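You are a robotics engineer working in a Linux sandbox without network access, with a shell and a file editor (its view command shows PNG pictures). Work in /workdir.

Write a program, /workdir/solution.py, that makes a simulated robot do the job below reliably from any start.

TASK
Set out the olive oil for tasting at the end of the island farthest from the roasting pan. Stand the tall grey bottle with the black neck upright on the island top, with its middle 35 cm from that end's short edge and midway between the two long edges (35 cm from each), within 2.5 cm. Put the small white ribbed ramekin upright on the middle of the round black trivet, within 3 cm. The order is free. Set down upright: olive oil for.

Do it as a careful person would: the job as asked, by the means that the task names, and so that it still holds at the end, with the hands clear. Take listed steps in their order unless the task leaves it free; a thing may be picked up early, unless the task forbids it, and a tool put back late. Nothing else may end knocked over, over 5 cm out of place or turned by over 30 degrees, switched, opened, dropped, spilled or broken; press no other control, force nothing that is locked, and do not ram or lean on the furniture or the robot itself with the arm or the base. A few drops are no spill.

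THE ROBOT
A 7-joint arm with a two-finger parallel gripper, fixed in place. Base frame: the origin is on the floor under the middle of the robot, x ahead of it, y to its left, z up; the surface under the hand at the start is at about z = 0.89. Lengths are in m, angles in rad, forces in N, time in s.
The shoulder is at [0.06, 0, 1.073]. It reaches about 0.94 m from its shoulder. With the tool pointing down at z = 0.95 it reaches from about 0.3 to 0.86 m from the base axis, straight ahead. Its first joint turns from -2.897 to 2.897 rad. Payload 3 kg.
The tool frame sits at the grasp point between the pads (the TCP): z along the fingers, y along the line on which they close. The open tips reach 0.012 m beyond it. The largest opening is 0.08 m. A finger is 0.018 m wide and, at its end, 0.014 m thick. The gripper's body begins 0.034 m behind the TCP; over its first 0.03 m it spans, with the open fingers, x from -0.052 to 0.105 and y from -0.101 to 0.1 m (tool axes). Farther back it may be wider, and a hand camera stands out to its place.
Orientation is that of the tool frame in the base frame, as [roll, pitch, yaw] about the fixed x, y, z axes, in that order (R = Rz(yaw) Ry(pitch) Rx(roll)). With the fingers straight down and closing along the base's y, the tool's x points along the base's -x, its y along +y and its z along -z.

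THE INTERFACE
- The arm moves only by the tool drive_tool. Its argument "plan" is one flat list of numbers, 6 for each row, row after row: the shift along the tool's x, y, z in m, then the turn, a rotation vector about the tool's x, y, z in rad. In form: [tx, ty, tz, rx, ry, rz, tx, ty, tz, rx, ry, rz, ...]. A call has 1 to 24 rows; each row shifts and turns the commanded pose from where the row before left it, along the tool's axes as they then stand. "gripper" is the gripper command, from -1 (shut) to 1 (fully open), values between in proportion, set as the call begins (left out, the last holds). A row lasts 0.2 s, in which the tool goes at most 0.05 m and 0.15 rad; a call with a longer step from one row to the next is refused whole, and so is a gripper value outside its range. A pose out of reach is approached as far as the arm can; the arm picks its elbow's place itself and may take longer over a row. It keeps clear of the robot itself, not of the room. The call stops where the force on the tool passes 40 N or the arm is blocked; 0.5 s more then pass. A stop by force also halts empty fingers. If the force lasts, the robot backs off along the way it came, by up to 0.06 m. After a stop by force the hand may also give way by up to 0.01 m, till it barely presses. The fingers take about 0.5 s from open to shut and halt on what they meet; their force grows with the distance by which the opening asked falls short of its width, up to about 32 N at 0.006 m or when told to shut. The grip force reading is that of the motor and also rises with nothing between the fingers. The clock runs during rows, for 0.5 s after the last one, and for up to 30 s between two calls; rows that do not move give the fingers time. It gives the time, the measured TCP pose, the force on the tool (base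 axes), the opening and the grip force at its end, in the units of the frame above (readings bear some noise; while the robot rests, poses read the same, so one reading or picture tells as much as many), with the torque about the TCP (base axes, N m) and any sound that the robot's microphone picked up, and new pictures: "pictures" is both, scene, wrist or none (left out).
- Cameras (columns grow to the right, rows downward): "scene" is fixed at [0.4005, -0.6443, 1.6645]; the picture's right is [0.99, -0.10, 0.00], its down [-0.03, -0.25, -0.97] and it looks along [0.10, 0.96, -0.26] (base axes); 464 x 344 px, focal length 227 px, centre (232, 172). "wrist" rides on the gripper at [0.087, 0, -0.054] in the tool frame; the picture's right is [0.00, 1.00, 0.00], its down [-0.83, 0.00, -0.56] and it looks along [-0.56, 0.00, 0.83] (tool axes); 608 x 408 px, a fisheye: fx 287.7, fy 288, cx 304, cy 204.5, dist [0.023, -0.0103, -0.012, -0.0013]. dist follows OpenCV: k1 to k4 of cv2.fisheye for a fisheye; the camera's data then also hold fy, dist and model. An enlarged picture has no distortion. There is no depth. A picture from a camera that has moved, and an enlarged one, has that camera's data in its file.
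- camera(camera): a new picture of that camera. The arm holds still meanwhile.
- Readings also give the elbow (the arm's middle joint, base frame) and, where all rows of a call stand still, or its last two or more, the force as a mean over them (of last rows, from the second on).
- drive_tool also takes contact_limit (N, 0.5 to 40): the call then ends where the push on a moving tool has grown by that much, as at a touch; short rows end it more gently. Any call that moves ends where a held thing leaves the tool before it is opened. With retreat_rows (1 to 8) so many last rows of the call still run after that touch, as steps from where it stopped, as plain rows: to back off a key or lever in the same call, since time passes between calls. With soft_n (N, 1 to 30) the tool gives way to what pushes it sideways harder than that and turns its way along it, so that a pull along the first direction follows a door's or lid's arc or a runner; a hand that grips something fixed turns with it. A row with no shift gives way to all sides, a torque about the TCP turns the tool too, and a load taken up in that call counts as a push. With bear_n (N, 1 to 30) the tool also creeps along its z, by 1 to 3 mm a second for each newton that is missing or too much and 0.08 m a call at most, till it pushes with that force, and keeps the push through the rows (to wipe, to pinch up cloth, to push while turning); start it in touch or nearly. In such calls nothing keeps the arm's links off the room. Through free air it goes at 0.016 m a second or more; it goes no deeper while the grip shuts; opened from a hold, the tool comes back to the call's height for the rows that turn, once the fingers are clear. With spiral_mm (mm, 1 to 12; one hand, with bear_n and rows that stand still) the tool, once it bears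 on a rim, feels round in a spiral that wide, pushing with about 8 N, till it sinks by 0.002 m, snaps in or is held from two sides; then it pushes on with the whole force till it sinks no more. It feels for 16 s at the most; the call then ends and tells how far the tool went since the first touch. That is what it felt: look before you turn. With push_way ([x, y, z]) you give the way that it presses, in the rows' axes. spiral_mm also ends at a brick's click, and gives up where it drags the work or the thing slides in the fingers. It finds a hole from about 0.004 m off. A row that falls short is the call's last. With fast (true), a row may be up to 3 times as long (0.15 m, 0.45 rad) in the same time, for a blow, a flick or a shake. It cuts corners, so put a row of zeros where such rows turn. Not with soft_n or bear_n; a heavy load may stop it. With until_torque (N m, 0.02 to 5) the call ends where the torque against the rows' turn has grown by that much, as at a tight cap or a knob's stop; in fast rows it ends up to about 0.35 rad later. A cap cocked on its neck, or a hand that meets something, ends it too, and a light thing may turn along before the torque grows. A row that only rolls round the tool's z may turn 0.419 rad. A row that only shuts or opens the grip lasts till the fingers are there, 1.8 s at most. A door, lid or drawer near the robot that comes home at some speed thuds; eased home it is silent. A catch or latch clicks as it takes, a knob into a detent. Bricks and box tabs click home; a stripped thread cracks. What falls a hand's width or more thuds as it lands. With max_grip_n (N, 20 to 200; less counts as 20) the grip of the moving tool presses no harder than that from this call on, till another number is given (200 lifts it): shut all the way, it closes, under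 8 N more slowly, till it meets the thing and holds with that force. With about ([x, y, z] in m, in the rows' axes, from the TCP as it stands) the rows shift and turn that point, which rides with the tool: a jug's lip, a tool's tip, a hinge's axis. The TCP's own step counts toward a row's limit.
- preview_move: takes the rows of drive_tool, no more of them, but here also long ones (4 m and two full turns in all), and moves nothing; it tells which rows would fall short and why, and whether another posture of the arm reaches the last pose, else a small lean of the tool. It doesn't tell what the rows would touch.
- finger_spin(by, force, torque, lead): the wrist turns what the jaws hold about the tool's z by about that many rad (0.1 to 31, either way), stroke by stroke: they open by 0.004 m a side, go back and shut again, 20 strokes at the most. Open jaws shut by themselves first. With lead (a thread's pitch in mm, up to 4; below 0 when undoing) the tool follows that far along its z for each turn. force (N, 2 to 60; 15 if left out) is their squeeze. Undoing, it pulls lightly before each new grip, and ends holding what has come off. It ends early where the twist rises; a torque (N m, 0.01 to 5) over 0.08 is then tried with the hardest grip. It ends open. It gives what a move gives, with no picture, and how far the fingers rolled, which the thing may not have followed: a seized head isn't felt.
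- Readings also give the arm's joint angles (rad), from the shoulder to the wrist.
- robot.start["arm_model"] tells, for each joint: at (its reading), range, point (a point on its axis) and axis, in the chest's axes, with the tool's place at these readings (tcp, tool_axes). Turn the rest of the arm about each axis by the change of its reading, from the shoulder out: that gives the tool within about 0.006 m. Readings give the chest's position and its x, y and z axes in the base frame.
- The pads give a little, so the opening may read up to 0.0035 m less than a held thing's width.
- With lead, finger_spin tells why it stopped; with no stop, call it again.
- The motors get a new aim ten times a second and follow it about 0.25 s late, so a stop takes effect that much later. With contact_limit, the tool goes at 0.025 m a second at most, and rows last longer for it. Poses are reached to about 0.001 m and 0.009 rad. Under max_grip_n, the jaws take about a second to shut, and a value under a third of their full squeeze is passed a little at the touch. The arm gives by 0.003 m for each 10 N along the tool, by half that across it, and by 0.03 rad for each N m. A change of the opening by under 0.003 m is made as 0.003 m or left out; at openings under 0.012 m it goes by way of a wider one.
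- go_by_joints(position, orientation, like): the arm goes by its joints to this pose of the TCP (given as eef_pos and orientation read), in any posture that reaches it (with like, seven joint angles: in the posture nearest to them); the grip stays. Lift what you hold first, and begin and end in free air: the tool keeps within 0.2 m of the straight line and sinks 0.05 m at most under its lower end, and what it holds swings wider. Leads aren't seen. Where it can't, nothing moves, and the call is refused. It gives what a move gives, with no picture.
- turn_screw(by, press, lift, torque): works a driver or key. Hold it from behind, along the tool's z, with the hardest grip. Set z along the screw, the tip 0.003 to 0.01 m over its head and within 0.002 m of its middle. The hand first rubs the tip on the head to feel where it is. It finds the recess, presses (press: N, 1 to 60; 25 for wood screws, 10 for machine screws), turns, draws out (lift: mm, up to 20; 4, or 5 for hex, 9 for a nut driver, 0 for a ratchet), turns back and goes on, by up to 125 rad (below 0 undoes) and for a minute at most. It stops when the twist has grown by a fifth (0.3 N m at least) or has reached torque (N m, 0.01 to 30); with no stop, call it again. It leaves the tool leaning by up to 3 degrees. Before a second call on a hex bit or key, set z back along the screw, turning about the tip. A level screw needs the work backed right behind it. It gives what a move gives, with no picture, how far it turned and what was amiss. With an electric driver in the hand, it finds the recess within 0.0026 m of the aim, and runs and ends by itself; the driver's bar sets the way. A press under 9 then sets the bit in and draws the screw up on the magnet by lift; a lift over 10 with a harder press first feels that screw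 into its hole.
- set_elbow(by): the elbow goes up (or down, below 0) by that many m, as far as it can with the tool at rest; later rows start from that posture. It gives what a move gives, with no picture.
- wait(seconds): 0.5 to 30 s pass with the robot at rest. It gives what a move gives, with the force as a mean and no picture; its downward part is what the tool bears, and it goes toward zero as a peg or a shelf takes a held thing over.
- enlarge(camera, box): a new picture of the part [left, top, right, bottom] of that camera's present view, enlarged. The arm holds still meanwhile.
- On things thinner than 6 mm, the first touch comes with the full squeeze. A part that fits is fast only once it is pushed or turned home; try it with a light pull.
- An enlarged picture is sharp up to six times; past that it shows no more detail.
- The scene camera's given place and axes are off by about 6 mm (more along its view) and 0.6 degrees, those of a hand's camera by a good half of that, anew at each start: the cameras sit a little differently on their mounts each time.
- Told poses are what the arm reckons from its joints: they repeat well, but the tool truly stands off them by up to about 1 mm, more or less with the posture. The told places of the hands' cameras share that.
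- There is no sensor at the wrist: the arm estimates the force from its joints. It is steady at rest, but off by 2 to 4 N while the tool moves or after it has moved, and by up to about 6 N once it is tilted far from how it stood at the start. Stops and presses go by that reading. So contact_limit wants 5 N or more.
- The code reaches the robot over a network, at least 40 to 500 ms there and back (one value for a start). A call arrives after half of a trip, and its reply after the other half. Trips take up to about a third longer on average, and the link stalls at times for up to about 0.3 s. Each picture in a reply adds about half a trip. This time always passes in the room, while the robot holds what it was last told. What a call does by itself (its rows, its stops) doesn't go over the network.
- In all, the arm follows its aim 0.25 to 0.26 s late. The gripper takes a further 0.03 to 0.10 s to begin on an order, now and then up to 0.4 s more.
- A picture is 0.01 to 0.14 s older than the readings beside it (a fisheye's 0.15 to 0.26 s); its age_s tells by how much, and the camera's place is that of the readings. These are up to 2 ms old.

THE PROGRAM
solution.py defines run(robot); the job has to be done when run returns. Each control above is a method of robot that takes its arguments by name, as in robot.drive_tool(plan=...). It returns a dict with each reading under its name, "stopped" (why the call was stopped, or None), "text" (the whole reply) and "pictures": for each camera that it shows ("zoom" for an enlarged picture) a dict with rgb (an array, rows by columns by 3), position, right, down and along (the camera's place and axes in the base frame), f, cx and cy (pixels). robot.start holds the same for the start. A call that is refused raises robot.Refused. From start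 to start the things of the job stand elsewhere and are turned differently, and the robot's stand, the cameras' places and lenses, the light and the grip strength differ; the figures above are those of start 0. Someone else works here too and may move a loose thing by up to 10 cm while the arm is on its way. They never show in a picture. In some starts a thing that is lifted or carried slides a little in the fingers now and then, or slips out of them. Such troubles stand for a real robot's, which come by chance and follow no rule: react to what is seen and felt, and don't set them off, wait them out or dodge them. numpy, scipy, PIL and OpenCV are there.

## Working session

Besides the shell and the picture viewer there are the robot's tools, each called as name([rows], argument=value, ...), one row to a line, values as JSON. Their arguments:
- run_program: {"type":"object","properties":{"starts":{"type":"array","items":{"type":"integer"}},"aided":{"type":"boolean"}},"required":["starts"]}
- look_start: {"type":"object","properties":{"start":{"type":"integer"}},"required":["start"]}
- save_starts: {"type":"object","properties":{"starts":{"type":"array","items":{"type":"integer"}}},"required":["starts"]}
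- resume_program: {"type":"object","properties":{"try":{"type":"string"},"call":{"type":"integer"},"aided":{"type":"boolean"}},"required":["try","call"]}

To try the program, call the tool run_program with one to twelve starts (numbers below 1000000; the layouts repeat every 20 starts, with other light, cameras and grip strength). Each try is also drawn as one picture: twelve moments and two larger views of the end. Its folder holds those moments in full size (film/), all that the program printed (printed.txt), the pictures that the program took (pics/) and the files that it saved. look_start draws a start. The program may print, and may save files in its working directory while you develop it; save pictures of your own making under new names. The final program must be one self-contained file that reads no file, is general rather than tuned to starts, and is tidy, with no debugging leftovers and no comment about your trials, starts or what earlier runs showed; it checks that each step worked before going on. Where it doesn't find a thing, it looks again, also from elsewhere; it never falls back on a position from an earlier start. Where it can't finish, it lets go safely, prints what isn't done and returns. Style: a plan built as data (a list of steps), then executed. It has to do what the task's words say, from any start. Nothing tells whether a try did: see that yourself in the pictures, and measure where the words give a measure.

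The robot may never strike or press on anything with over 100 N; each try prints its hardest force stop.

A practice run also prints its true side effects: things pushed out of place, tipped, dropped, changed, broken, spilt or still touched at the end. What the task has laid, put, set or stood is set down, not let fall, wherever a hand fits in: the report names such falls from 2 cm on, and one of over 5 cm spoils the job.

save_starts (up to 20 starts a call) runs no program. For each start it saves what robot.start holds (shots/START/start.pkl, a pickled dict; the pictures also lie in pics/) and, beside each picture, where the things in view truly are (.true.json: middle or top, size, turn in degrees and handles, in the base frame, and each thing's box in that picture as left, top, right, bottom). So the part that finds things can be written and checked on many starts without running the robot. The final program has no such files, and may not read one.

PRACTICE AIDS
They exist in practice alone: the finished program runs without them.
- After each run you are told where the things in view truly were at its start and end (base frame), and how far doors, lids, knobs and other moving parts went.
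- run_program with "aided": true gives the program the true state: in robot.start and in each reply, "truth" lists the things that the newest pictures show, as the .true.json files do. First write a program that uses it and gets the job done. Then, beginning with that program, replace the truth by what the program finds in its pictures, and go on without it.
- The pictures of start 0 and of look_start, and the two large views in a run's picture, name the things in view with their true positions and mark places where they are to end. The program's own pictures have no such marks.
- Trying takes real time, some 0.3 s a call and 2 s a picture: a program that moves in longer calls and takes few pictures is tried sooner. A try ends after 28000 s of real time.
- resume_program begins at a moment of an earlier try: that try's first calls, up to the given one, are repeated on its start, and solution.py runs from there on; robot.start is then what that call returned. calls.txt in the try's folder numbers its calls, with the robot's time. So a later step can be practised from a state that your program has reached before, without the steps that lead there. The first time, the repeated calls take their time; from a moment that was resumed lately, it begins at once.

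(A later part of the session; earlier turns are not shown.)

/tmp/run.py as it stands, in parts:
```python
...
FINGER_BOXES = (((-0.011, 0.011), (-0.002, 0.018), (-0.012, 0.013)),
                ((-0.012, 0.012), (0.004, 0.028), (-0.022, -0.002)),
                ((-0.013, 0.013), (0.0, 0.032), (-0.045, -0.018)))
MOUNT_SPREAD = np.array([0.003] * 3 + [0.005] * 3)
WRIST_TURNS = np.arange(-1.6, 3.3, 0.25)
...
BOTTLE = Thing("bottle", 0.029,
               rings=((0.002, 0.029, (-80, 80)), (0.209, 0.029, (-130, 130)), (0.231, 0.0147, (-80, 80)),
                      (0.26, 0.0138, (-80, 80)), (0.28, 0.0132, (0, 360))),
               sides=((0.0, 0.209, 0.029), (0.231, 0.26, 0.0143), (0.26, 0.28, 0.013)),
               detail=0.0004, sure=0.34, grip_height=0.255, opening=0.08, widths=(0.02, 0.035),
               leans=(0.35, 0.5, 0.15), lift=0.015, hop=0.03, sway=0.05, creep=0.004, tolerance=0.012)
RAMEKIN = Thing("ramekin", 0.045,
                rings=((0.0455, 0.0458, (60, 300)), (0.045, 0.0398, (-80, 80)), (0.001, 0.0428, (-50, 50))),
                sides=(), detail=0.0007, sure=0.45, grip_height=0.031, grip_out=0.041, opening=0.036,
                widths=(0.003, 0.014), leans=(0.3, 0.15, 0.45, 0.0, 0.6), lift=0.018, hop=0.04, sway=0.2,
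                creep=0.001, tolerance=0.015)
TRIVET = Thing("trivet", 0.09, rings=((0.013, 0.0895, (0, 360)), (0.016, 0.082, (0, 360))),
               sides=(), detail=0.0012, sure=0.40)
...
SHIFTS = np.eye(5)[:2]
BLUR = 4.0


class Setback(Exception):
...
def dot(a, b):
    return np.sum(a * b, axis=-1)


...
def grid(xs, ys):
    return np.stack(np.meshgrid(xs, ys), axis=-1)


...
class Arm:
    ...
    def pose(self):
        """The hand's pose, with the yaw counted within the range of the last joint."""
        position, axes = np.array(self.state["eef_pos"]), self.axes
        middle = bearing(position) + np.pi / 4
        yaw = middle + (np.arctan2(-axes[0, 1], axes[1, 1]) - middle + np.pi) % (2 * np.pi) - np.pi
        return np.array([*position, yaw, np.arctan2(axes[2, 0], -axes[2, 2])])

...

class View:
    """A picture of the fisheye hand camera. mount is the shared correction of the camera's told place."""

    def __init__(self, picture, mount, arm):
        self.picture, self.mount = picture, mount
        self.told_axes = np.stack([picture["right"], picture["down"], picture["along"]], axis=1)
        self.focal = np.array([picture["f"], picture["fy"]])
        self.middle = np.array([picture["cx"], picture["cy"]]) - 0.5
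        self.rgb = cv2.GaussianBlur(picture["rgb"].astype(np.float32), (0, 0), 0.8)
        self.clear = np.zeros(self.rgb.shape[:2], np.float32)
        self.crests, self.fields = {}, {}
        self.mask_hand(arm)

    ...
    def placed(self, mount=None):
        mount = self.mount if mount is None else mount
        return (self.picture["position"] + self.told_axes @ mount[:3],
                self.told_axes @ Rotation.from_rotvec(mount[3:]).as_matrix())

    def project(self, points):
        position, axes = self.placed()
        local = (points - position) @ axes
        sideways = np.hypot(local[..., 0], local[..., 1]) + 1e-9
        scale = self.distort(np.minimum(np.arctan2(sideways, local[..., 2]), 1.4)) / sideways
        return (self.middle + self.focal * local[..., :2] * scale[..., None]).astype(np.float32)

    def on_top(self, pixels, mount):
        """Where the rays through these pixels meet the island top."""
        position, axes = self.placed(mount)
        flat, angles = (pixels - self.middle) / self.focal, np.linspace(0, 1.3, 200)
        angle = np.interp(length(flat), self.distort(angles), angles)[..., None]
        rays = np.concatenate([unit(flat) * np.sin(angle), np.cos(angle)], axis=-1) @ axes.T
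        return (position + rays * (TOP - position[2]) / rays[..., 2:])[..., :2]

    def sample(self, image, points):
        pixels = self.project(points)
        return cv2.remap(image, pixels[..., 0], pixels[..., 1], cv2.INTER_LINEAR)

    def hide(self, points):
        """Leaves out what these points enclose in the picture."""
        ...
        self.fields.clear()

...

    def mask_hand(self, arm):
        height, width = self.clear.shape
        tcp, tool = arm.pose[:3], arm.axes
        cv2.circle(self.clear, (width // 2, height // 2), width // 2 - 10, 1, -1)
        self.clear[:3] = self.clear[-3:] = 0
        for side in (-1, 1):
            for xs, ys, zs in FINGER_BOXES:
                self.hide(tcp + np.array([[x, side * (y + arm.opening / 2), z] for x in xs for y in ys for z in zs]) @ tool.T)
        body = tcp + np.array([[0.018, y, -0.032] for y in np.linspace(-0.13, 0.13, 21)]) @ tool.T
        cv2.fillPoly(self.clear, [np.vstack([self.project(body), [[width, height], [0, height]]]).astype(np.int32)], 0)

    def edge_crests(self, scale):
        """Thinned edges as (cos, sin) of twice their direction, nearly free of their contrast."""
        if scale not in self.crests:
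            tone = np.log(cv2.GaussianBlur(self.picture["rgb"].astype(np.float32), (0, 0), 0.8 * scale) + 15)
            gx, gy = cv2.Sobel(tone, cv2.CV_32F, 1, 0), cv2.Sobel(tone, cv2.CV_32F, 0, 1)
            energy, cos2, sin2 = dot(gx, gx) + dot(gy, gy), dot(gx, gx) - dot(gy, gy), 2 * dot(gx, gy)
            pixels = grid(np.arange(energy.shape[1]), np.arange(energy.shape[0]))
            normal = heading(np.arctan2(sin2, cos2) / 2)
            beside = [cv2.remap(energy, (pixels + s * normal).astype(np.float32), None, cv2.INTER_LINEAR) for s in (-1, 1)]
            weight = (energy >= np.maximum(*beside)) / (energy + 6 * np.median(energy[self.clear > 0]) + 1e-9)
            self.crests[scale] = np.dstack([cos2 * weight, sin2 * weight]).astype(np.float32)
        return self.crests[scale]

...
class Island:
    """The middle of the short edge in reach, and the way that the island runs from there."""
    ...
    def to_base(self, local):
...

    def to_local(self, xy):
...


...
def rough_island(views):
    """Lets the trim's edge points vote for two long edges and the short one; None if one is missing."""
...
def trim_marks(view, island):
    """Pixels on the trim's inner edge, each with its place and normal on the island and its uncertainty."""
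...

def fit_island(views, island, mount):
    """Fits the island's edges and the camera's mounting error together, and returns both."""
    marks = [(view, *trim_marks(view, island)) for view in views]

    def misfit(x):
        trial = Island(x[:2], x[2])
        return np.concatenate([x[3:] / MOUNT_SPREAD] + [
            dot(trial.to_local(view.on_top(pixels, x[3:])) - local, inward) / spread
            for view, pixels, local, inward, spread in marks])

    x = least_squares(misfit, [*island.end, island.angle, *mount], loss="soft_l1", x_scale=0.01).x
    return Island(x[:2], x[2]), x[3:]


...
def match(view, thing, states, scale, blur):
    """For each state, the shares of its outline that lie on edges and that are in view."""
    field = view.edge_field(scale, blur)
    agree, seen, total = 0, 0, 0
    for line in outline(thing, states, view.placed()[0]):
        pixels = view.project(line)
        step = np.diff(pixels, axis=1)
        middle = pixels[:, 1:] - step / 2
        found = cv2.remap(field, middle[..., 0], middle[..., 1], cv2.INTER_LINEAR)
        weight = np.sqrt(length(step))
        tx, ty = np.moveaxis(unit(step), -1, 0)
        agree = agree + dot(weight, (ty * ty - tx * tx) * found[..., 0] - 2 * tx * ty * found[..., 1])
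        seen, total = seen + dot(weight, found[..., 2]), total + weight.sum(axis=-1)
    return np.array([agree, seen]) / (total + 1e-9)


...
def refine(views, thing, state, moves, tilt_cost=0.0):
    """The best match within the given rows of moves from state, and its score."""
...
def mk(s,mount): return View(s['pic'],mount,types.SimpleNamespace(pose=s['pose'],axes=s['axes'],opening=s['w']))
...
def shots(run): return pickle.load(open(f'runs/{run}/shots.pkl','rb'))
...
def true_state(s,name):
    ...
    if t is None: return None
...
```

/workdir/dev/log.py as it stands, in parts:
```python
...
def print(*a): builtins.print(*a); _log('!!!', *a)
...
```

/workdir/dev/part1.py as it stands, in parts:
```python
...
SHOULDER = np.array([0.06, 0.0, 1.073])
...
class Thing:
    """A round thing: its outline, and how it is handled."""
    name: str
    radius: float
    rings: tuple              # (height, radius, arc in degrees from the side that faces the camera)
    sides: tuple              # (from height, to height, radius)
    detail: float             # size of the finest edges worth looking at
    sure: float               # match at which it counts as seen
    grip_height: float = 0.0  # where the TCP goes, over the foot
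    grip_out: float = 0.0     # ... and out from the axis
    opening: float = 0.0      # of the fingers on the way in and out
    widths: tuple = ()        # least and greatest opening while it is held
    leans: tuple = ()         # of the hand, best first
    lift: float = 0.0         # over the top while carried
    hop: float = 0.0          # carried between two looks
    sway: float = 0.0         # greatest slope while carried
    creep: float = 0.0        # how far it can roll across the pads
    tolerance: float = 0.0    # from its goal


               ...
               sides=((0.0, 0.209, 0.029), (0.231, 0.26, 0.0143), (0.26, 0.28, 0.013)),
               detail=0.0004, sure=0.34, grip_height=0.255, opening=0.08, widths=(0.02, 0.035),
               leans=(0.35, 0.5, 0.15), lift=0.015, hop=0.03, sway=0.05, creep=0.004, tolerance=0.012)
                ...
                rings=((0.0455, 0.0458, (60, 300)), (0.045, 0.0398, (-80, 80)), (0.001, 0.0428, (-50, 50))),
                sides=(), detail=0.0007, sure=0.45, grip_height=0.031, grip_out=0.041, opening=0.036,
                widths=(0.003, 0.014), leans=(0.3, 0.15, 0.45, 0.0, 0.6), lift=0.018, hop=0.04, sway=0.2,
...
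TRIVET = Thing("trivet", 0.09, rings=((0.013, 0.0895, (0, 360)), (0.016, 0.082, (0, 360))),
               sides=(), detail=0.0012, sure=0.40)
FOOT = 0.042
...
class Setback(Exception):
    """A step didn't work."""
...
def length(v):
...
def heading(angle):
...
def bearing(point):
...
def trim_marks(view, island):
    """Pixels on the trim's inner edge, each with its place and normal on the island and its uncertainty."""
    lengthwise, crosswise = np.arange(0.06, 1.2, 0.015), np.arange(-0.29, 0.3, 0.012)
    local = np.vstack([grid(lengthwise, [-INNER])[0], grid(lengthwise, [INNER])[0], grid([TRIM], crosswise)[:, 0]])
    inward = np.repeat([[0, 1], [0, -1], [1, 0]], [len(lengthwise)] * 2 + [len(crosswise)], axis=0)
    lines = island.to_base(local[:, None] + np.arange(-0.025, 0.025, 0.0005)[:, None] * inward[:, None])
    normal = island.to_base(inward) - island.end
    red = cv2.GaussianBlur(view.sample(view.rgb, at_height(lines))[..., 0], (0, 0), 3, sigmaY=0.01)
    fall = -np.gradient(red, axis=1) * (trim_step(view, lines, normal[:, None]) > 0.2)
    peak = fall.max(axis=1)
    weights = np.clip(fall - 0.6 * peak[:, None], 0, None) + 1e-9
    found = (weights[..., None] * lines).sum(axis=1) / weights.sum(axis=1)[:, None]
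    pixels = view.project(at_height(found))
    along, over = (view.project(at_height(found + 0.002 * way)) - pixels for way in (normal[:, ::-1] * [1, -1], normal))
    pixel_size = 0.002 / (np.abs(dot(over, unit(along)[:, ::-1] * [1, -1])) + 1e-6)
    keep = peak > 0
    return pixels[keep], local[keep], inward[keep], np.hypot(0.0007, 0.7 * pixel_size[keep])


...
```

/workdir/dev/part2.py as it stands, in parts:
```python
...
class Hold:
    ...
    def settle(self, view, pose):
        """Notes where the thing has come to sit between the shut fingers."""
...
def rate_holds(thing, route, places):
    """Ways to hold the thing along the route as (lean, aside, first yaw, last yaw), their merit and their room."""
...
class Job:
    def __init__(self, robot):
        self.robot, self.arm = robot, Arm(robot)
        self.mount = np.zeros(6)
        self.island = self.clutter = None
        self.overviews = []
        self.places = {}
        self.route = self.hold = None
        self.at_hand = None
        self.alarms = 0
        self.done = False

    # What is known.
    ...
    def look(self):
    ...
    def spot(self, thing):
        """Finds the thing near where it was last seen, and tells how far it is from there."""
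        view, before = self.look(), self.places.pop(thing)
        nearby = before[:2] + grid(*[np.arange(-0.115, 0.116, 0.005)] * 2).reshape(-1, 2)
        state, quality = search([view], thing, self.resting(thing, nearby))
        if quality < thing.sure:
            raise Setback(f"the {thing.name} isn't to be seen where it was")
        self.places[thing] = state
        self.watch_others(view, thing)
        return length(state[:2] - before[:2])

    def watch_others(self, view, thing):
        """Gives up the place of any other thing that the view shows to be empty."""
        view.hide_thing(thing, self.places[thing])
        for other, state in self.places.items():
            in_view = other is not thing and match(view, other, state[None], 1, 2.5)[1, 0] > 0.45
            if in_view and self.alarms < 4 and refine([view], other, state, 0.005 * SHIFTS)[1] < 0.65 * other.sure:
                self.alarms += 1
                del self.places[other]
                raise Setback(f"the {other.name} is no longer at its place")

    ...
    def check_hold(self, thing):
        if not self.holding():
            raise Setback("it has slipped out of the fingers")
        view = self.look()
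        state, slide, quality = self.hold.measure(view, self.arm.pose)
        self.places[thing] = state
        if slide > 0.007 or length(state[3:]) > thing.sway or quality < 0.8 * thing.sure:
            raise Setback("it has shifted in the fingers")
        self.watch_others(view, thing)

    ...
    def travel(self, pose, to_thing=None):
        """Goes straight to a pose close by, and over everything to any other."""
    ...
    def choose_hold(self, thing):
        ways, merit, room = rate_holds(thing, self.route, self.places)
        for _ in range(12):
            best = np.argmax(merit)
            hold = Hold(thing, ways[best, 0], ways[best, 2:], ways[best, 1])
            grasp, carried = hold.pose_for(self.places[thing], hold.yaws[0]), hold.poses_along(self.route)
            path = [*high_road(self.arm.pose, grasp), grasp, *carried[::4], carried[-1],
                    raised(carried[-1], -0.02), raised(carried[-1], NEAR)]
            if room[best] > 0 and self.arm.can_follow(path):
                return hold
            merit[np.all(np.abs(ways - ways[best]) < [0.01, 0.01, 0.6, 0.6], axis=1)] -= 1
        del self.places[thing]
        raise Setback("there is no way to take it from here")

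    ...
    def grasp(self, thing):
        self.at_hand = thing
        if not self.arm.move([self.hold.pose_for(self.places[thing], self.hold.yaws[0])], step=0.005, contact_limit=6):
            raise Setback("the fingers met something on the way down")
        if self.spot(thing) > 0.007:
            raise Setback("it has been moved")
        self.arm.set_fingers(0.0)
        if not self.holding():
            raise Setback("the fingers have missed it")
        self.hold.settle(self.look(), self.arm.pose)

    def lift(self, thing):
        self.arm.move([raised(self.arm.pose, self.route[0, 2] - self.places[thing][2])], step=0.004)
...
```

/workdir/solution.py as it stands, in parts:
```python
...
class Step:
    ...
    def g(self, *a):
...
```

```bash
cd /workdir && python - <<'EOF'
p='dev/part1.py'; s=open(p).read()
s=s.replace('''MOUNT_SPREAD =''','''PAD_SEAMS = np.array([[[0.009, 0.0093, -0.0058], [0.009, 0.0093, 0.0095]],
                      [[0.009, 0.0084, -0.0058], [-0.009, 0.0084, -0.0058]]])
MOUNT_SPREAD =''')
s=s.replace('''        self.picture, self.mount = picture, mount
''','''        self.picture, self.mount = picture, mount
        self.tcp, self.tool, self.opening = arm.pose[:3], arm.axes, arm.opening
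''')
s=s.replace("self.mask_hand(arm)","self.mask_hand()")
s=s.replace('''    def project(self, points):
        position, axes = self.placed()
''','''    def project(self, points, mount=None):
        position, axes = self.placed(mount)
''')
s=s.replace('''        return (self.middle + self.focal * local[..., :2] * scale[..., None]).astype(np.float32)
''','''        return self.middle + self.focal * local[..., :2] * scale[..., None]
''')
s=s.replace('''    def sample(self, image, points):
        pixels = self.project(points)
        return cv2.remap(image, pixels[..., 0], pixels[..., 1], cv2.INTER_LINEAR)
''','''    def on_finger(self, side, points):
        """Where points are that are given in tool axes, with y counted outward from that finger's face."""
        return self.tcp + ((np.asarray(points) + [0, self.opening / 2, 0]) * [1, side, 1]) @ self.tool.T

    def sample(self, image, points):
        return read(image, self.project(points))
''')
s=s.replace('''    def mask_hand(self, arm):
        height, width = self.clear.shape
        tcp, tool = arm.pose[:3], arm.axes
''','''    def mask_hand(self):
        height, width = self.clear.shape
''')
s=s.replace('''        for side in (-1, 1):
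            for xs, ys, zs in FINGER_BOXES:
                self.hide(tcp + np.array([[x, side * (y + arm.opening / 2), z] for x in xs for y in ys for z in zs]) @ tool.T)
        body = tcp + np.array([[0.018, y, -0.032] for y in np.linspace(-0.13, 0.13, 21)]) @ tool.T
''','''        for side, box in product((-1, 1), FINGER_BOXES):
            self.hide(self.on_finger(side, list(product(*box))))
        body = self.tcp + np.array([[0.018, y, -0.032] for y in np.linspace(-0.13, 0.13, 21)]) @ self.tool.T
''')
s=s.replace('''class View:
''','''def read(image, pixels):
    return cv2.remap(image, pixels.astype(np.float32), None, cv2.INTER_LINEAR)


class View:
''')
s=s.replace("beside = [cv2.remap(energy, (pixels + s * normal).astype(np.float32), None, cv2.INTER_LINEAR) for s in (-1, 1)]","beside = read(energy, pixels - normal), read(energy, pixels + normal)")
s=s.replace('''        middle = pixels[:, 1:] - step / 2
        found = cv2.remap(field, middle[..., 0], middle[..., 1], cv2.INTER_LINEAR)
''','''        found = read(field, pixels[:, 1:] - step / 2)
''')
s=s.replace('''def fit_island(views, island, mount):
    """Fits the island's edges and the camera's mounting error together, and returns both."""
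    marks = [(view, *trim_marks(view, island)) for view in views]

    def misfit(x):
        trial = Island(x[:2], x[2])
        return np.concatenate([x[3:] / MOUNT_SPREAD] + [
            dot(trial.to_local(view.on_top(pixels, x[3:])) - local, inward) / spread
            for view, pixels, local, inward, spread in marks])
''','''def pad_mark(view, side):
    """The corner of the seam between a black pad and its light finger, and the pixel that shows it."""
    seams = view.on_finger(side, np.linspace(PAD_SEAMS[:, 0], PAD_SEAMS[:, 1], 12))
    shifts = grid(*[np.arange(-32, 32.1, 0.5)] * 2).reshape(-1, 1, 2)
    pixels, tone = view.project(seams).reshape(-1, 2) + shifts, view.rgb.mean(axis=-1) + 15
    light, dark = (read(tone, pixels + [out * side, 0]) for out in (1.2, -1.2))
    contrast = np.sqrt(np.clip(1 - dark / light, 0, None)).mean(axis=1)
    return seams[0, 0], pixels[np.argmax(contrast), 0]


def fit_island(views, island, mount):
    """Fits the island's edges, the finger pads and the camera's mounting error; returns island and mount."""
    trims = [(view, *trim_marks(view, island)) for view in views]
    pads = [(view, *pad_mark(view, side)) for view, side in product(views, (-1, 1))]

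    def misfit(x):
        trial = Island(x[:2], x[2])
        off_trims = [dot(trial.to_local(view.on_top(pixels, x[3:])) - local, inward) / spread
                     for view, pixels, local, inward, spread in trims]
        off_pads = [(view.project(corner, x[3:]) - pixel) / PS for view, corner, pixel in pads]
        return np.concatenate([x[3:] / MOUNT_SPREAD, *off_trims, *off_pads])
''')
s=s.replace("BLUR = 4.0\n","BLUR = 4.0\nPS = 1.0\n")
open(p,'w').write(s)
EOF
cat > /tmp/t.py <<'EOF'
B=pickle.load(open('dev/best_mounts.pkl','rb'))
np.set_printoptions(precision=1)
D=[];E={}
for run in B:
    S=[s for s in shots(run) if s['tag']=='find_island']
    d=[]
    for s in S:
        v=mk(s,np.zeros(6))
        for side in (-1,1):
            c,p=pad_mark(v,side); d.append((p-v.project(c,B[run][0])))
    d=np.array(d).reshape(-1,4); D.append(np.median(d,0))
    line=''
    for PS in (100,2.0,1.0,0.5):
        mount=np.zeros(6); vs=[mk(s,mount) for s in S]
        isl=rough_island(vs) if PS==100 else isl0; isl0=isl
        for _ in range(2): isl,mount[:]=fit_island(vs,isl,mount)
        E.setdefault(PS,[]).append((mount-B[run][0])*1000)
    print(run,np.median(d,0),'spread',np.ptp(d,axis=0),E[1.0][-1])
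print('mean',np.mean(D,0),'sd',np.std(D,0))
for k,e in E.items(): print(k,'mean',np.mean(e,0),'sd',np.std(e,0),'max',np.abs(e).max(0))
EOF
cat dev/part1.py dev/part2.py dev/data.py /tmp/t.py > /tmp/run.py && time python /tmp/run.py
```

```text
006_start10 [ 2.4 -2.3  3.2 -1.8] spread [2.5 1.  3.9 1.9] [-0.1  1.2  1.3  0.5 -1.7 -0.9]
006_start11 [3.3 1.8 1.7 0.6] spread [3.4 2.4 4.  1.5] [-0.3 -0.9 -0.4 -2.9  0.6 -0.2]
007_start12 [-0.4  0.9  1.   0.4] spread [23.9  9.   3.   9.4] [-0.1 -0.1  0.8 -2.  -0.4 -2.4]
007_start13 [ 2.6 -0.5 -1.5  0.5] spread [3.  4.2 3.7 4.7] [ 0.1 -1.1 -2.1 -3.8  0.8 -3.9]
007_start14 [ 0.1 -2.2 -3.9 -1.2] spread [3.8 2.8 5.2 3.3] [ 1.4 -0.5 -1.5 -3.1 -3.   1.5]
007_start16 [ 0.2 -1.6 -0.  -1.7] spread [0.5 4.9 1.5 6.4] [-0.3  0.8  0.2  1.2  3.1 -3.3]
007_start17 [1.4 1.7 5.1 1.1] spread [4.  1.1 4.2 4.5] [-0.9 -0.1  1.4 -2.  -0.1 -1.2]
007_start18 [ 1.4 -2.   3.1 -1.9] spread [3.8 1.  5.2 1.4] [-0.9  0.7  0.5  0.2  0.8 -4.8]
007_start2 [ 0.5  0.6  5.5 -0. ] spread [7.5 2.4 8.1 3.3] [-0.6  0.2  1.  -0.9 -0.4  0.3]
007_start9 [-0.6 -0.4 -2.9  0.3] spread [5.8 3.  7.6 2.5] [ 2.1 -0.2 -0.5 -0.2 -2.9  3.4]
008_start0 [-2.1 -0.  -1.4  0.2] spread [4.7 3.4 4.5 6.9] [ 1.1  0.3  0.9  0.4 -2.4 -1.5]
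008_start16 [ 0.7 -3.7  0.1 -3.8] spread [2.  4.4 1.5 5.4] [ 0.5  1.1 -1.2  2.4 -1.1  3.8]
008_start17 [ 1.9  0.3  5.1 -0.3] spread [4.5 2.1 5.7 6.1] [-0.6  0.3  1.1 -0.6  0.1  0.1]
008_start19 [-4.1  1.5 -5.2  2.3] spread [5.2 4.2 5.8 4. ] [ 2.4 -0.4  0.1 -0.8 -3.   2.1]
010_start21 [-0.1 -0.5  2.9 -0.4] spread [ 3.4  3.9  1.1 10.4] [ 0.3  1.   1.4  2.  -1.2  1.4]
010_start23 [-0.2 -2.7  3.6 -2. ] spread [ 4.7 10.6  2.5  9.5] [-0.4  1.1  1.7 -0.3 -2.3  0.3]
010_start25 [-1.4 -0.7 -0.6 -0.2] spread [3.1 3.6 2.  3.1] [ 1.   0.4  0.2  0.1 -1.7  2.7]
010_start26 [-0.3 -0.2 -3.9  0.2] spread [3.4 2.  4.4 1.5] [-0.1 -1.1 -2.4 -6.1  1.6 -7.9]
010_start28 [-3.2 -0.3 -6.4 -0.1] spread [ 4.6  7.1 23.5 10.5] [ 2.4 -0.2 -0.7 -1.4 -3.8  3.3]
010_start35 [-2.9 -1.7  0.2 -1. ] spread [3.4 3.3 2.4 3.8] [ 1.1  0.9  1.   1.7 -2.1  3. ]
mean [-0.  -0.6  0.3 -0.4] sd [1.9 1.5 3.5 1.3]
100 mean [ 1.3  0.2  0.1 -0.6 -2.   0.1] sd [1.1 0.9 1.8 1.6 2.1 4.1] max [ 2.9  2.4  4.4  3.4  5.  12.5]
2.0 mean [ 0.7  0.2  0.2 -0.7 -1.3 -0.1] sd [1.  0.7 1.4 2.1 1.8 3.2] max [2.6 1.3 2.9 5.9 3.7 8.8]
1.0 mean [ 0.4  0.2  0.2 -0.8 -1.  -0.2] sd [1.  0.7 1.2 2.  1.7 3. ] max [2.4 1.2 2.4 6.1 3.8 7.9]
0.5 mean [ 0.3  0.1  0.1 -0.9 -0.8 -0.3] sd [1.1 0.7 1.  2.  1.7 2.8] max [2.5 1.3 2.2 6.1 3.9 6.9]
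real	0m40.293s
user	0m41.040s
sys	0m2.400s
```

```bash
cd /workdir && cat > dev/e4.py <<'EOF'

def run(robot):
    np.set_printoptions(precision=2, suppress=True, linewidth=200)
    job = Job(robot); arm = job.arm
    b = bearing(arm.pose)
    for way, out, z, turn, lean in ((b + 0.2, 0.47, 1.38, 0.0, 0.1), (b - 0.2, 0.55, 1.36, np.pi, 0.5), (b + 0.2, 0.52, 1.36, np.pi, 0.45), (b, 0.52, 1.30, np.pi, 0.45)):
        job.travel(np.array([*(SHOULDER[:2] + out * heading(way)), z, way + turn, lean]))
        rs = [arm.state] + [robot.camera(camera="wrist") for _ in range(2)]
        robot.wait(seconds=1.5); rs.append(robot.camera(camera="wrist"))
        ref = rs[-1]; g = lambda r: cv2.cvtColor(r["pictures"]["wrist"]["rgb"], cv2.COLOR_RGB2GRAY)
        pts = cv2.goodFeaturesToTrack(g(ref)[:260], 150, 0.02, 8)
        for r in rs[:-1]:
            d = Rotation.from_euler("xyz", r["orientation"]).inv() * Rotation.from_euler("xyz", ref["orientation"])
            txt = f"t {r['t'] - rs[0]['t']:.1f} pose diff mm {1000 * (np.array(r['eef_pos']) - ref['eef_pos'])} mrad {1000 * d.as_rotvec()}"
            if r is not rs[0]:
                p = r["pictures"]["wrist"]
                q, ok, _ = cv2.calcOpticalFlowPyrLK(g(ref), g(r), pts, None)
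                txt += f" cam mm {1000 * (np.array(p['position']) - ref['pictures']['wrist']['position'])} age {p.get('age_s')} flow px {np.median(length((q - pts)[ok[:, 0] > 0, 0])):.2f}"
            print(txt)
        print('cam in tool', 1000 * Rotation.from_euler("xyz", ref["orientation"]).as_matrix().T @ (np.array(ref["pictures"]["wrist"]["position"]) - ref["eef_pos"]))
EOF
cat dev/part1.py dev/part2.py dev/e4.py > solution.py
```

```text
(no output)
```

run_program(starts=[26,23], aided=true)

```text
start 26: the program crashed; ended at 8 s after 8 calls; force stops 0; side effects: none; picture: runs/011_start26/film.png
truly, at the start (base frame, m): olive oil bottle middle [-0.001, 0.585, 1.03], turned -71.0 degrees; island near end top [0.37, 0.81, 0.89], turned -90.0 degrees; ramekin middle [0.349, 0.515, 0.913], turned -176.0 degrees; trivet top [0.655, 0.466, 0.908], turned 146.0 degrees
truly, at the end (base frame, m): olive oil bottle middle [-0.001, 0.585, 1.03], turned -71.0 degrees; island near end top [0.37, 0.81, 0.89], turned -90.0 degrees; ramekin middle [0.349, 0.515, 0.913], turned -176.0 degrees; trivet top [0.655, 0.466, 0.908], turned 146.0 degrees
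Traceback (most recent call last):
  File "solution.py", line 964, in run
    d = Rotation.from_euler("xyz", r["orientation"]).inv() * Rotation.from_euler("xyz", ref["orientation"])
                                                                                        ~~~^^^^^^^^^^^^^^^
KeyError: 'orientation'

start 23: the program crashed; ended at 11 s after 8 calls; force stops 0; side effects: none; picture: runs/011_start23/film.png
truly, at the start (base frame, m): olive oil bottle middle [0.022, 0.5, 1.03], turned -86.0 degrees; island near end top [0.42, 0.76, 0.89], turned -90.0 degrees; ramekin middle [0.429, 0.428, 0.913], turned -88.0 degrees; trivet top [0.687, 0.429, 0.908], turned -51.0 degrees
truly, at the end (base frame, m): olive oil bottle middle [0.022, 0.5, 1.03], turned -86.0 degrees; island near end top [0.42, 0.76, 0.89], turned -90.0 degrees; ramekin middle [0.429, 0.428, 0.913], turned -88.0 degrees; trivet top [0.687, 0.429, 0.908], turned -51.0 degrees
Traceback (most recent call last):
  File "solution.py", line 964, in run
    d = Rotation.from_euler("xyz", r["orientation"]).inv() * Rotation.from_euler("xyz", ref["orientation"])
                                                                                        ~~~^^^^^^^^^^^^^^^
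KeyError: 'orientation'
```

```bash
cd /workdir && cat > dev/e4.py <<'EOF'

def run(robot):
    np.set_printoptions(precision=2, suppress=True, linewidth=200)
    job = Job(robot); arm = job.arm
    b = bearing(arm.pose)
    for way, out, z, turn, lean in ((b + 0.2, 0.47, 1.38, 0.0, 0.1), (b - 0.2, 0.55, 1.36, np.pi, 0.5), (b + 0.2, 0.52, 1.36, np.pi, 0.45), (b, 0.52, 1.30, np.pi, 0.45)):
        job.travel(np.array([*(SHOULDER[:2] + out * heading(way)), z, way + turn, lean]))
        ps = [robot.camera(camera="wrist")["pictures"]["wrist"] for _ in range(3)]
        w = robot.wait(seconds=1.5); ref = robot.camera(camera="wrist")["pictures"]["wrist"]
        g = lambda p: cv2.cvtColor(p["rgb"], cv2.COLOR_RGB2GRAY)
        pts = cv2.goodFeaturesToTrack(g(ref)[:260], 150, 0.02, 8)
        print('move reply vs rest: mm', 1000 * (np.array(arm.state['eef_pos']) - w['eef_pos']), 'rpy', arm.state['orientation'], w['orientation'])
        for p in ps:
            q, ok, _ = cv2.calcOpticalFlowPyrLK(g(ref), g(p), pts, None)
            print(f"  cam mm {1000 * (np.array(p['position']) - ref['position'])} right {1000 * (np.array(p['right']) - ref['right'])} age {p.get('age_s')} flow px {np.median(length((q - pts)[ok[:, 0] > 0, 0])):.2f}")
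        print('  cam in tool', 1000 * Rotation.from_euler("xyz", w["orientation"]).as_matrix().T @ (np.array(ref["position"]) - w["eef_pos"]))
EOF
cat dev/part1.py dev/part2.py dev/e4.py > solution.py
```

```text
(no output)
```

run_program(starts=[26,23], aided=true)

```text
start 26: the program ran to its end; ended at 32 s after 36 calls; force stops 0; side effects: none; picture: runs/012_start26/film.png
truly, at the start (base frame, m): olive oil bottle middle [-0.001, 0.585, 1.03], turned -71.0 degrees; island near end top [0.37, 0.81, 0.89], turned -90.0 degrees; ramekin middle [0.349, 0.515, 0.913], turned -176.0 degrees; trivet top [0.655, 0.466, 0.908], turned 146.0 degrees
truly, at the end (base frame, m): olive oil bottle middle [-0.001, 0.585, 1.03], turned -71.0 degrees; island near end top [0.37, 0.81, 0.89], turned -90.0 degrees; ramekin middle [0.349, 0.515, 0.913], turned -176.0 degrees; trivet top [0.655, 0.466, 0.908], turned 146.0 degrees
move reply vs rest: mm [ 0.2 -0.1  0.5] rpy [3.137, -0.1, -2.011] [3.136, -0.102, -2.009]
  cam mm [ 0.1 -0.2  0.2] right [ 0.2  0.4 -0.1] age 0.255 flow px 1.19
  cam mm [ 0.  -0.1  0. ] right [0.1 0.1 0. ] age 0.231 flow px 0.42
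  cam mm [0. 0. 0.] right [0. 0. 0.] age 0.241 flow px 0.31
  cam in tool [ 86.83  -0.42 -53.34]
move reply vs rest: mm [ 0.  -0.1 -0.1] rpy [3.14, -0.503, 0.737] [3.14, -0.503, 0.735]
  cam mm [ 0.  -0.1 -0.1] right [0.  0.  0.4] age 0.231 flow px 0.66
  cam mm [ 0.  -0.1  0. ] right [0.  0.  0.1] age 0.241 flow px 0.20
  cam mm [ 0.  -0.1  0.1] right [-0.1 -0.1  0. ] age 0.241 flow px 0.75
  cam in tool [ 86.27   0.47 -53.2 ]
move reply vs rest: mm [-0.1  0.   0.1] rpy [3.141, -0.452, 1.138] [3.141, -0.452, 1.138]
  cam mm [-0.1  0.   0. ] right [ 0.1  0.2 -0.1] age 0.247 flow px 0.33
  cam mm [-0.1  0.1 -0.1] right [0.  0.1 0. ] age 0.233 flow px 0.12
  cam mm [-0.1  0.1 -0.1] right [0. 0. 0.] age 0.253 flow px 0.08
  cam in tool [ 86.52   0.6  -53.26]
move reply vs rest: mm [ 0.1  0.  -0.1] rpy [-3.14, -0.454, 0.932] [-3.14, -0.454, 0.932]
  cam mm [0.1 0.  0. ] right [ 0.  -0.1  0.1] age 0.252 flow px 0.38
  cam mm [0. 0. 0.] right [ 0.  -0.1  0. ] age 0.252 flow px 0.14
  cam mm [0.  0.  0.1] right [0. 0. 0.] age 0.229 flow px 0.39
  cam in tool [ 86.63   0.63 -52.75]

start 23: the program ran to its end; ended at 46 s after 36 calls; force stops 0; side effects: none; picture: runs/012_start23/film.png
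truly, at the start (base frame, m): olive oil bottle middle [0.022, 0.5, 1.03], turned -86.0 degrees; island near end top [0.42, 0.76, 0.89], turned -90.0 degrees; ramekin middle [0.429, 0.428, 0.913], turned -88.0 degrees; trivet top [0.687, 0.429, 0.908], turned -51.0 degrees
truly, at the end (base frame, m): olive oil bottle middle [0.022, 0.5, 1.03], turned -86.0 degrees; island near end top [0.42, 0.76, 0.89], turned -90.0 degrees; ramekin middle [0.429, 0.428, 0.913], turned -88.0 degrees; trivet top [0.687, 0.429, 0.908], turned -51.0 degrees
move reply vs rest: mm [ 0.1 -0.1  0.1] rpy [-3.138, -0.101, -2.243] [-3.138, -0.101, -2.243]
  cam mm [0.  0.  0.1] right [0. 0. 0.] age 0.205 flow px 0.15
  cam mm [0.1 0.  0. ] right [0. 0. 0.] age 0.211 flow px 0.03
  cam mm [0. 0. 0.] right [0. 0. 0.] age 0.187 flow px 0.03
  cam in tool [ 87.66   0.22 -53.03]
move reply vs rest: mm [0.1 0.1 0.1] rpy [-3.138, -0.498, 0.489] [-3.138, -0.498, 0.489]
  cam mm [0.1 0.  0. ] right [-0.1 -0.1  0. ] age 0.2 flow px 0.09
  cam mm [0.  0.  0.1] right [0. 0. 0.] age 0.206 flow px 0.07
  cam mm [0. 0. 0.] right [0. 0. 0.] age 0.211 flow px 0.11
  cam in tool [ 85.74   0.31 -53.67]
move reply vs rest: mm [0.  0.  0.1] rpy [-3.136, -0.45, 0.899] [-3.136, -0.45, 0.899]
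  cam mm [0.  0.1 0. ] right [0.  0.1 0. ] age 0.183 flow px 0.20
  cam mm [0. 0. 0.] right [0. 0. 0.] age 0.198 flow px 0.09
  cam mm [0. 0. 0.] right [0. 0. 0.] age 0.201 flow px 0.03
  cam in tool [ 85.53  -0.14 -53.41]
move reply vs rest: mm [-0.1 -0.1  0.1] rpy [3.138, -0.452, 0.703] [3.138, -0.452, 0.703]
  cam mm [0. 0. 0.] right [0. 0. 0.] age 0.21 flow px 0.07
  cam mm [0. 0. 0.] right [0. 0. 0.] age 0.183 flow px 0.12
  cam mm [0. 0. 0.] right [0. 0. 0.] age 0.208 flow px 0.06
  cam in tool [ 85.28  -0.1  -53.53]
```

```bash
cd /workdir && python - <<'EOF'
p='dev/part1.py'; s=open(p).read()
s=s.replace("- local, inward) / spread\n","- local, inward) / spread / TS\n").replace('loss="soft_l1", x_scale=0.01)','loss="soft_l1", f_scale=FS, x_scale=0.01)').replace("PS = 1.0\n","PS, TS, FS = 1.0, 1.0, 1.0\n")
open(p,'w').write(s)
EOF
cat >> dev/data.py <<'EOF'
def true_island(S):
    isl=[s['truth']['island near end'] for s in S if 'island near end' in s['truth']][0]
    ya=np.radians(isl['yaw']+90); return Island(np.array(isl['top'][:2])-0.42*heading(ya)-0.10*heading(ya+np.pi/2),ya)
TH={'bottle':BOTTLE,'ramekin':RAMEKIN,'trivet':TRIVET}
def logged(first='006'): return [f.split('/')[1] for f in sorted(glob.glob('runs/*_start*/shots.pkl')) if f[5:8]>=first]
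def calibrate(S,isl=None):
    mount=np.zeros(6); vs=[mk(s,mount) for s in S if s['tag']=='find_island']
    isl=isl or rough_island(vs)
    for _ in range(2): isl,mount[:]=fit_island(vs,isl,mount)
    return isl,mount
EOF
cat > /tmp/t.py <<'EOF'
from multiprocessing import Pool
cv2.setNumThreads(1)
B=pickle.load(open('dev/best_mounts.pkl','rb'))
np.set_printoptions(precision=1)
V=[(100,1,1),(1,1,1),(1,2,.5),(1,4,.5),(1.5,4,1),(1.5,8,.5),(1.5,8,1)]
def job(run):
    global PS,TS,FS
    S=shots(run); T=true_island(S); mount=np.zeros(6); items=[];seen=set()
    for k,s in enumerate(S):
        if not s['tag'].startswith(('find','appr','grasp','release','review')) or s['w']<0.0345: continue
        key=tuple(np.round(s['pose']*20).astype(int))
        if key in seen: continue
        seen.add(key); v=mk(s,mount)
        for n,th in TH.items():
            t=true_state(s,n)
            if t is not None and match(v,th,t[None],1,2.5)[1,0]>0.6: items.append((v,th,t))
    isl0=rough_island([mk(s,np.zeros(6)) for s in S if s['tag']=='find_island']); out=[]
    for PS,TS,FS in V:
        isl,mount[:]=calibrate(S,isl0)
        r=[refine([v],th,t,0.006*SHIFTS) for v,th,t in items]
        out.append([*(1000*(mount-B[run][0])),1000*length(isl.to_base([.35,0])-T.to_base([.35,0])),100*np.mean([q for _,q in r]),1000*np.mean([length(a[0][:2]-b[2][:2]) for a,b in zip(r,items)])])
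    return out
with Pool(2) as p: E=np.array(p.map(job,list(B)))
for k,v in enumerate(V):
    e=E[:,k]; print(v,'rms',np.sqrt((e[:,:6]**2).mean(0)),'max',np.abs(e[:,:6]).max(0),'goal mean/max %.1f %.1f'%(e[:,6].mean(),e[:,6].max()),'q mean/min %.1f %.1f'%(e[:,7].mean(),e[:,7].min()),'xy mean/max %.1f %.1f'%(e[:,8].mean(),e[:,8].max()))
EOF
cat dev/part1.py dev/part2.py dev/data.py /tmp/t.py > /tmp/run.py && time python /tmp/run.py
```

```text
(100, 1, 1) rms [1.7 1.  1.8 1.7 2.9 4.1] max [ 2.9  2.4  4.4  3.4  5.  12.5] goal mean/max 2.7 4.8 q mean/min 57.3 48.0 xy mean/max 2.4 4.4
(1, 1, 1) rms [1.1 0.7 1.2 2.2 2.  3. ] max [2.4 1.2 2.4 6.1 3.8 7.9] goal mean/max 2.3 4.7 q mean/min 57.6 49.2 xy mean/max 2.1 3.0
(1, 2, 0.5) rms [1.1 0.7 1.  2.2 1.9 2.8] max [2.5 1.3 2.1 6.  3.9 6.7] goal mean/max 2.2 4.7 q mean/min 57.6 49.2 xy mean/max 2.1 3.0
(1, 4, 0.5) rms [1.1 0.7 0.9 2.1 1.7 2.3] max [2.5 1.4 1.6 5.4 3.6 4.1] goal mean/max 2.2 4.7 q mean/min 57.7 49.4 xy mean/max 2.1 2.9
(1.5, 4, 1) rms [1.1 0.7 0.9 2.1 1.5 2.4] max [2.3 1.2 1.5 5.2 2.9 4.9] goal mean/max 2.3 4.7 q mean/min 57.6 49.5 xy mean/max 2.0 2.8
(1.5, 8, 0.5) rms [1.1 0.7 0.9 2.  1.4 2.1] max [2.4 1.3 1.6 5.  3.1 4.9] goal mean/max 2.2 4.7 q mean/min 57.7 49.5 xy mean/max 2.0 2.9
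(1.5, 8, 1) rms [1.  0.7 0.9 1.9 1.3 2.1] max [2.2 1.2 1.6 4.7 2.6 5.4] goal mean/max 2.3 4.7 q mean/min 57.7 49.5 xy mean/max 2.0 2.9
real	1m19.825s
user	2m13.075s
sys	0m10.265s
```

```bash
cd /workdir && python - <<'EOF'
p='dev/part1.py'; s=open(p).read()
s=s.replace(" / spread / TS\n"," / spread\n").replace('f_scale=FS','f_scale=0.5').replace("PS, TS, FS = 1.0, 1.0, 1.0\n","")
s=s.replace("[(view.project(corner, x[3:]) - pixel) / PS for","[view.project(corner, x[3:]) - pixel for")
s=s.replace("np.hypot(0.0007, 0.7 * pixel_size[keep])","np.hypot(0.003, 3 * pixel_size[keep])")
s=s.replace('''    sure: float               # match at which it counts as seen
''','''    sure: float               # match at which it counts as seen
    faint: float              # ... or as still there, at the place where it is expected
''')
s=s.replace("sure=0.34, grip_height","sure=0.34, faint=0.24, grip_height").replace("sure=0.45, grip_height","sure=0.45, faint=0.3, grip_height").replace("sure=0.40)","sure=0.40, faint=0.26)")
open(p,'w').write(s)
p='dev/part2.py'; s=open(p).read()
s=s.replace('''way + turn, lean]))
        return self.look()
''','''way + turn, lean]))
        self.robot.wait(seconds=0.5)
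        return self.look()
''')
s=s.replace('''        if quality < thing.sure:
            raise Setback(f"the {thing.name} isn't to be seen where it was")
        self.places[thing] = state
        self.watch_others(view, thing)
        return length(state[:2] - before[:2])
''','''        shift = length(state[:2] - before[:2])
        if quality < (thing.faint if shift < 0.012 else thing.sure):
            raise Setback(f"the {thing.name} isn't to be seen where it was")
        self.places[thing] = state
        self.watch_others(view, thing)
        return shift
''')
s=s.replace("[1] < 0.65 * other.sure:","[1] < other.faint:")
s=s.replace("or quality < 0.8 * thing.sure:","or quality < thing.faint:")
s=s.replace('''        self.at_hand = None
        self.alarms = 0
''','''        self.at_hand = None
        self.tried_yaws = []
        self.alarms = 0
''')
s=s.replace('''        ways, merit, room = rate_holds(thing, self.route, self.places)
        for _ in range(12):
''','''        """The best hold that the arm can keep along the route, rather from a side that hasn't just failed."""
        ways, merit, room = rate_holds(thing, self.route, self.places)
        for yaw in self.tried_yaws:
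            merit -= 0.03 * (np.abs(ways[:, 2] - yaw) < 0.6)
        for _ in range(12):
''')
s=s.replace('''                return hold
''','''                self.tried_yaws.append(hold.yaws[0])
                return hold
''')
s=s.replace('''        self.hold.settle(self.look(), self.arm.pose)
''','''        self.hold.settle(self.look(), self.arm.pose)
        self.tried_yaws.clear()
''')
open(p,'w').write(s)
EOF
cat dev/part1.py dev/part2.py dev/log.py > solution.py; python -m pyflakes dev/clean_v1.py 2>&1 | head
```

```text
python3.13: No module named pyflakes
```

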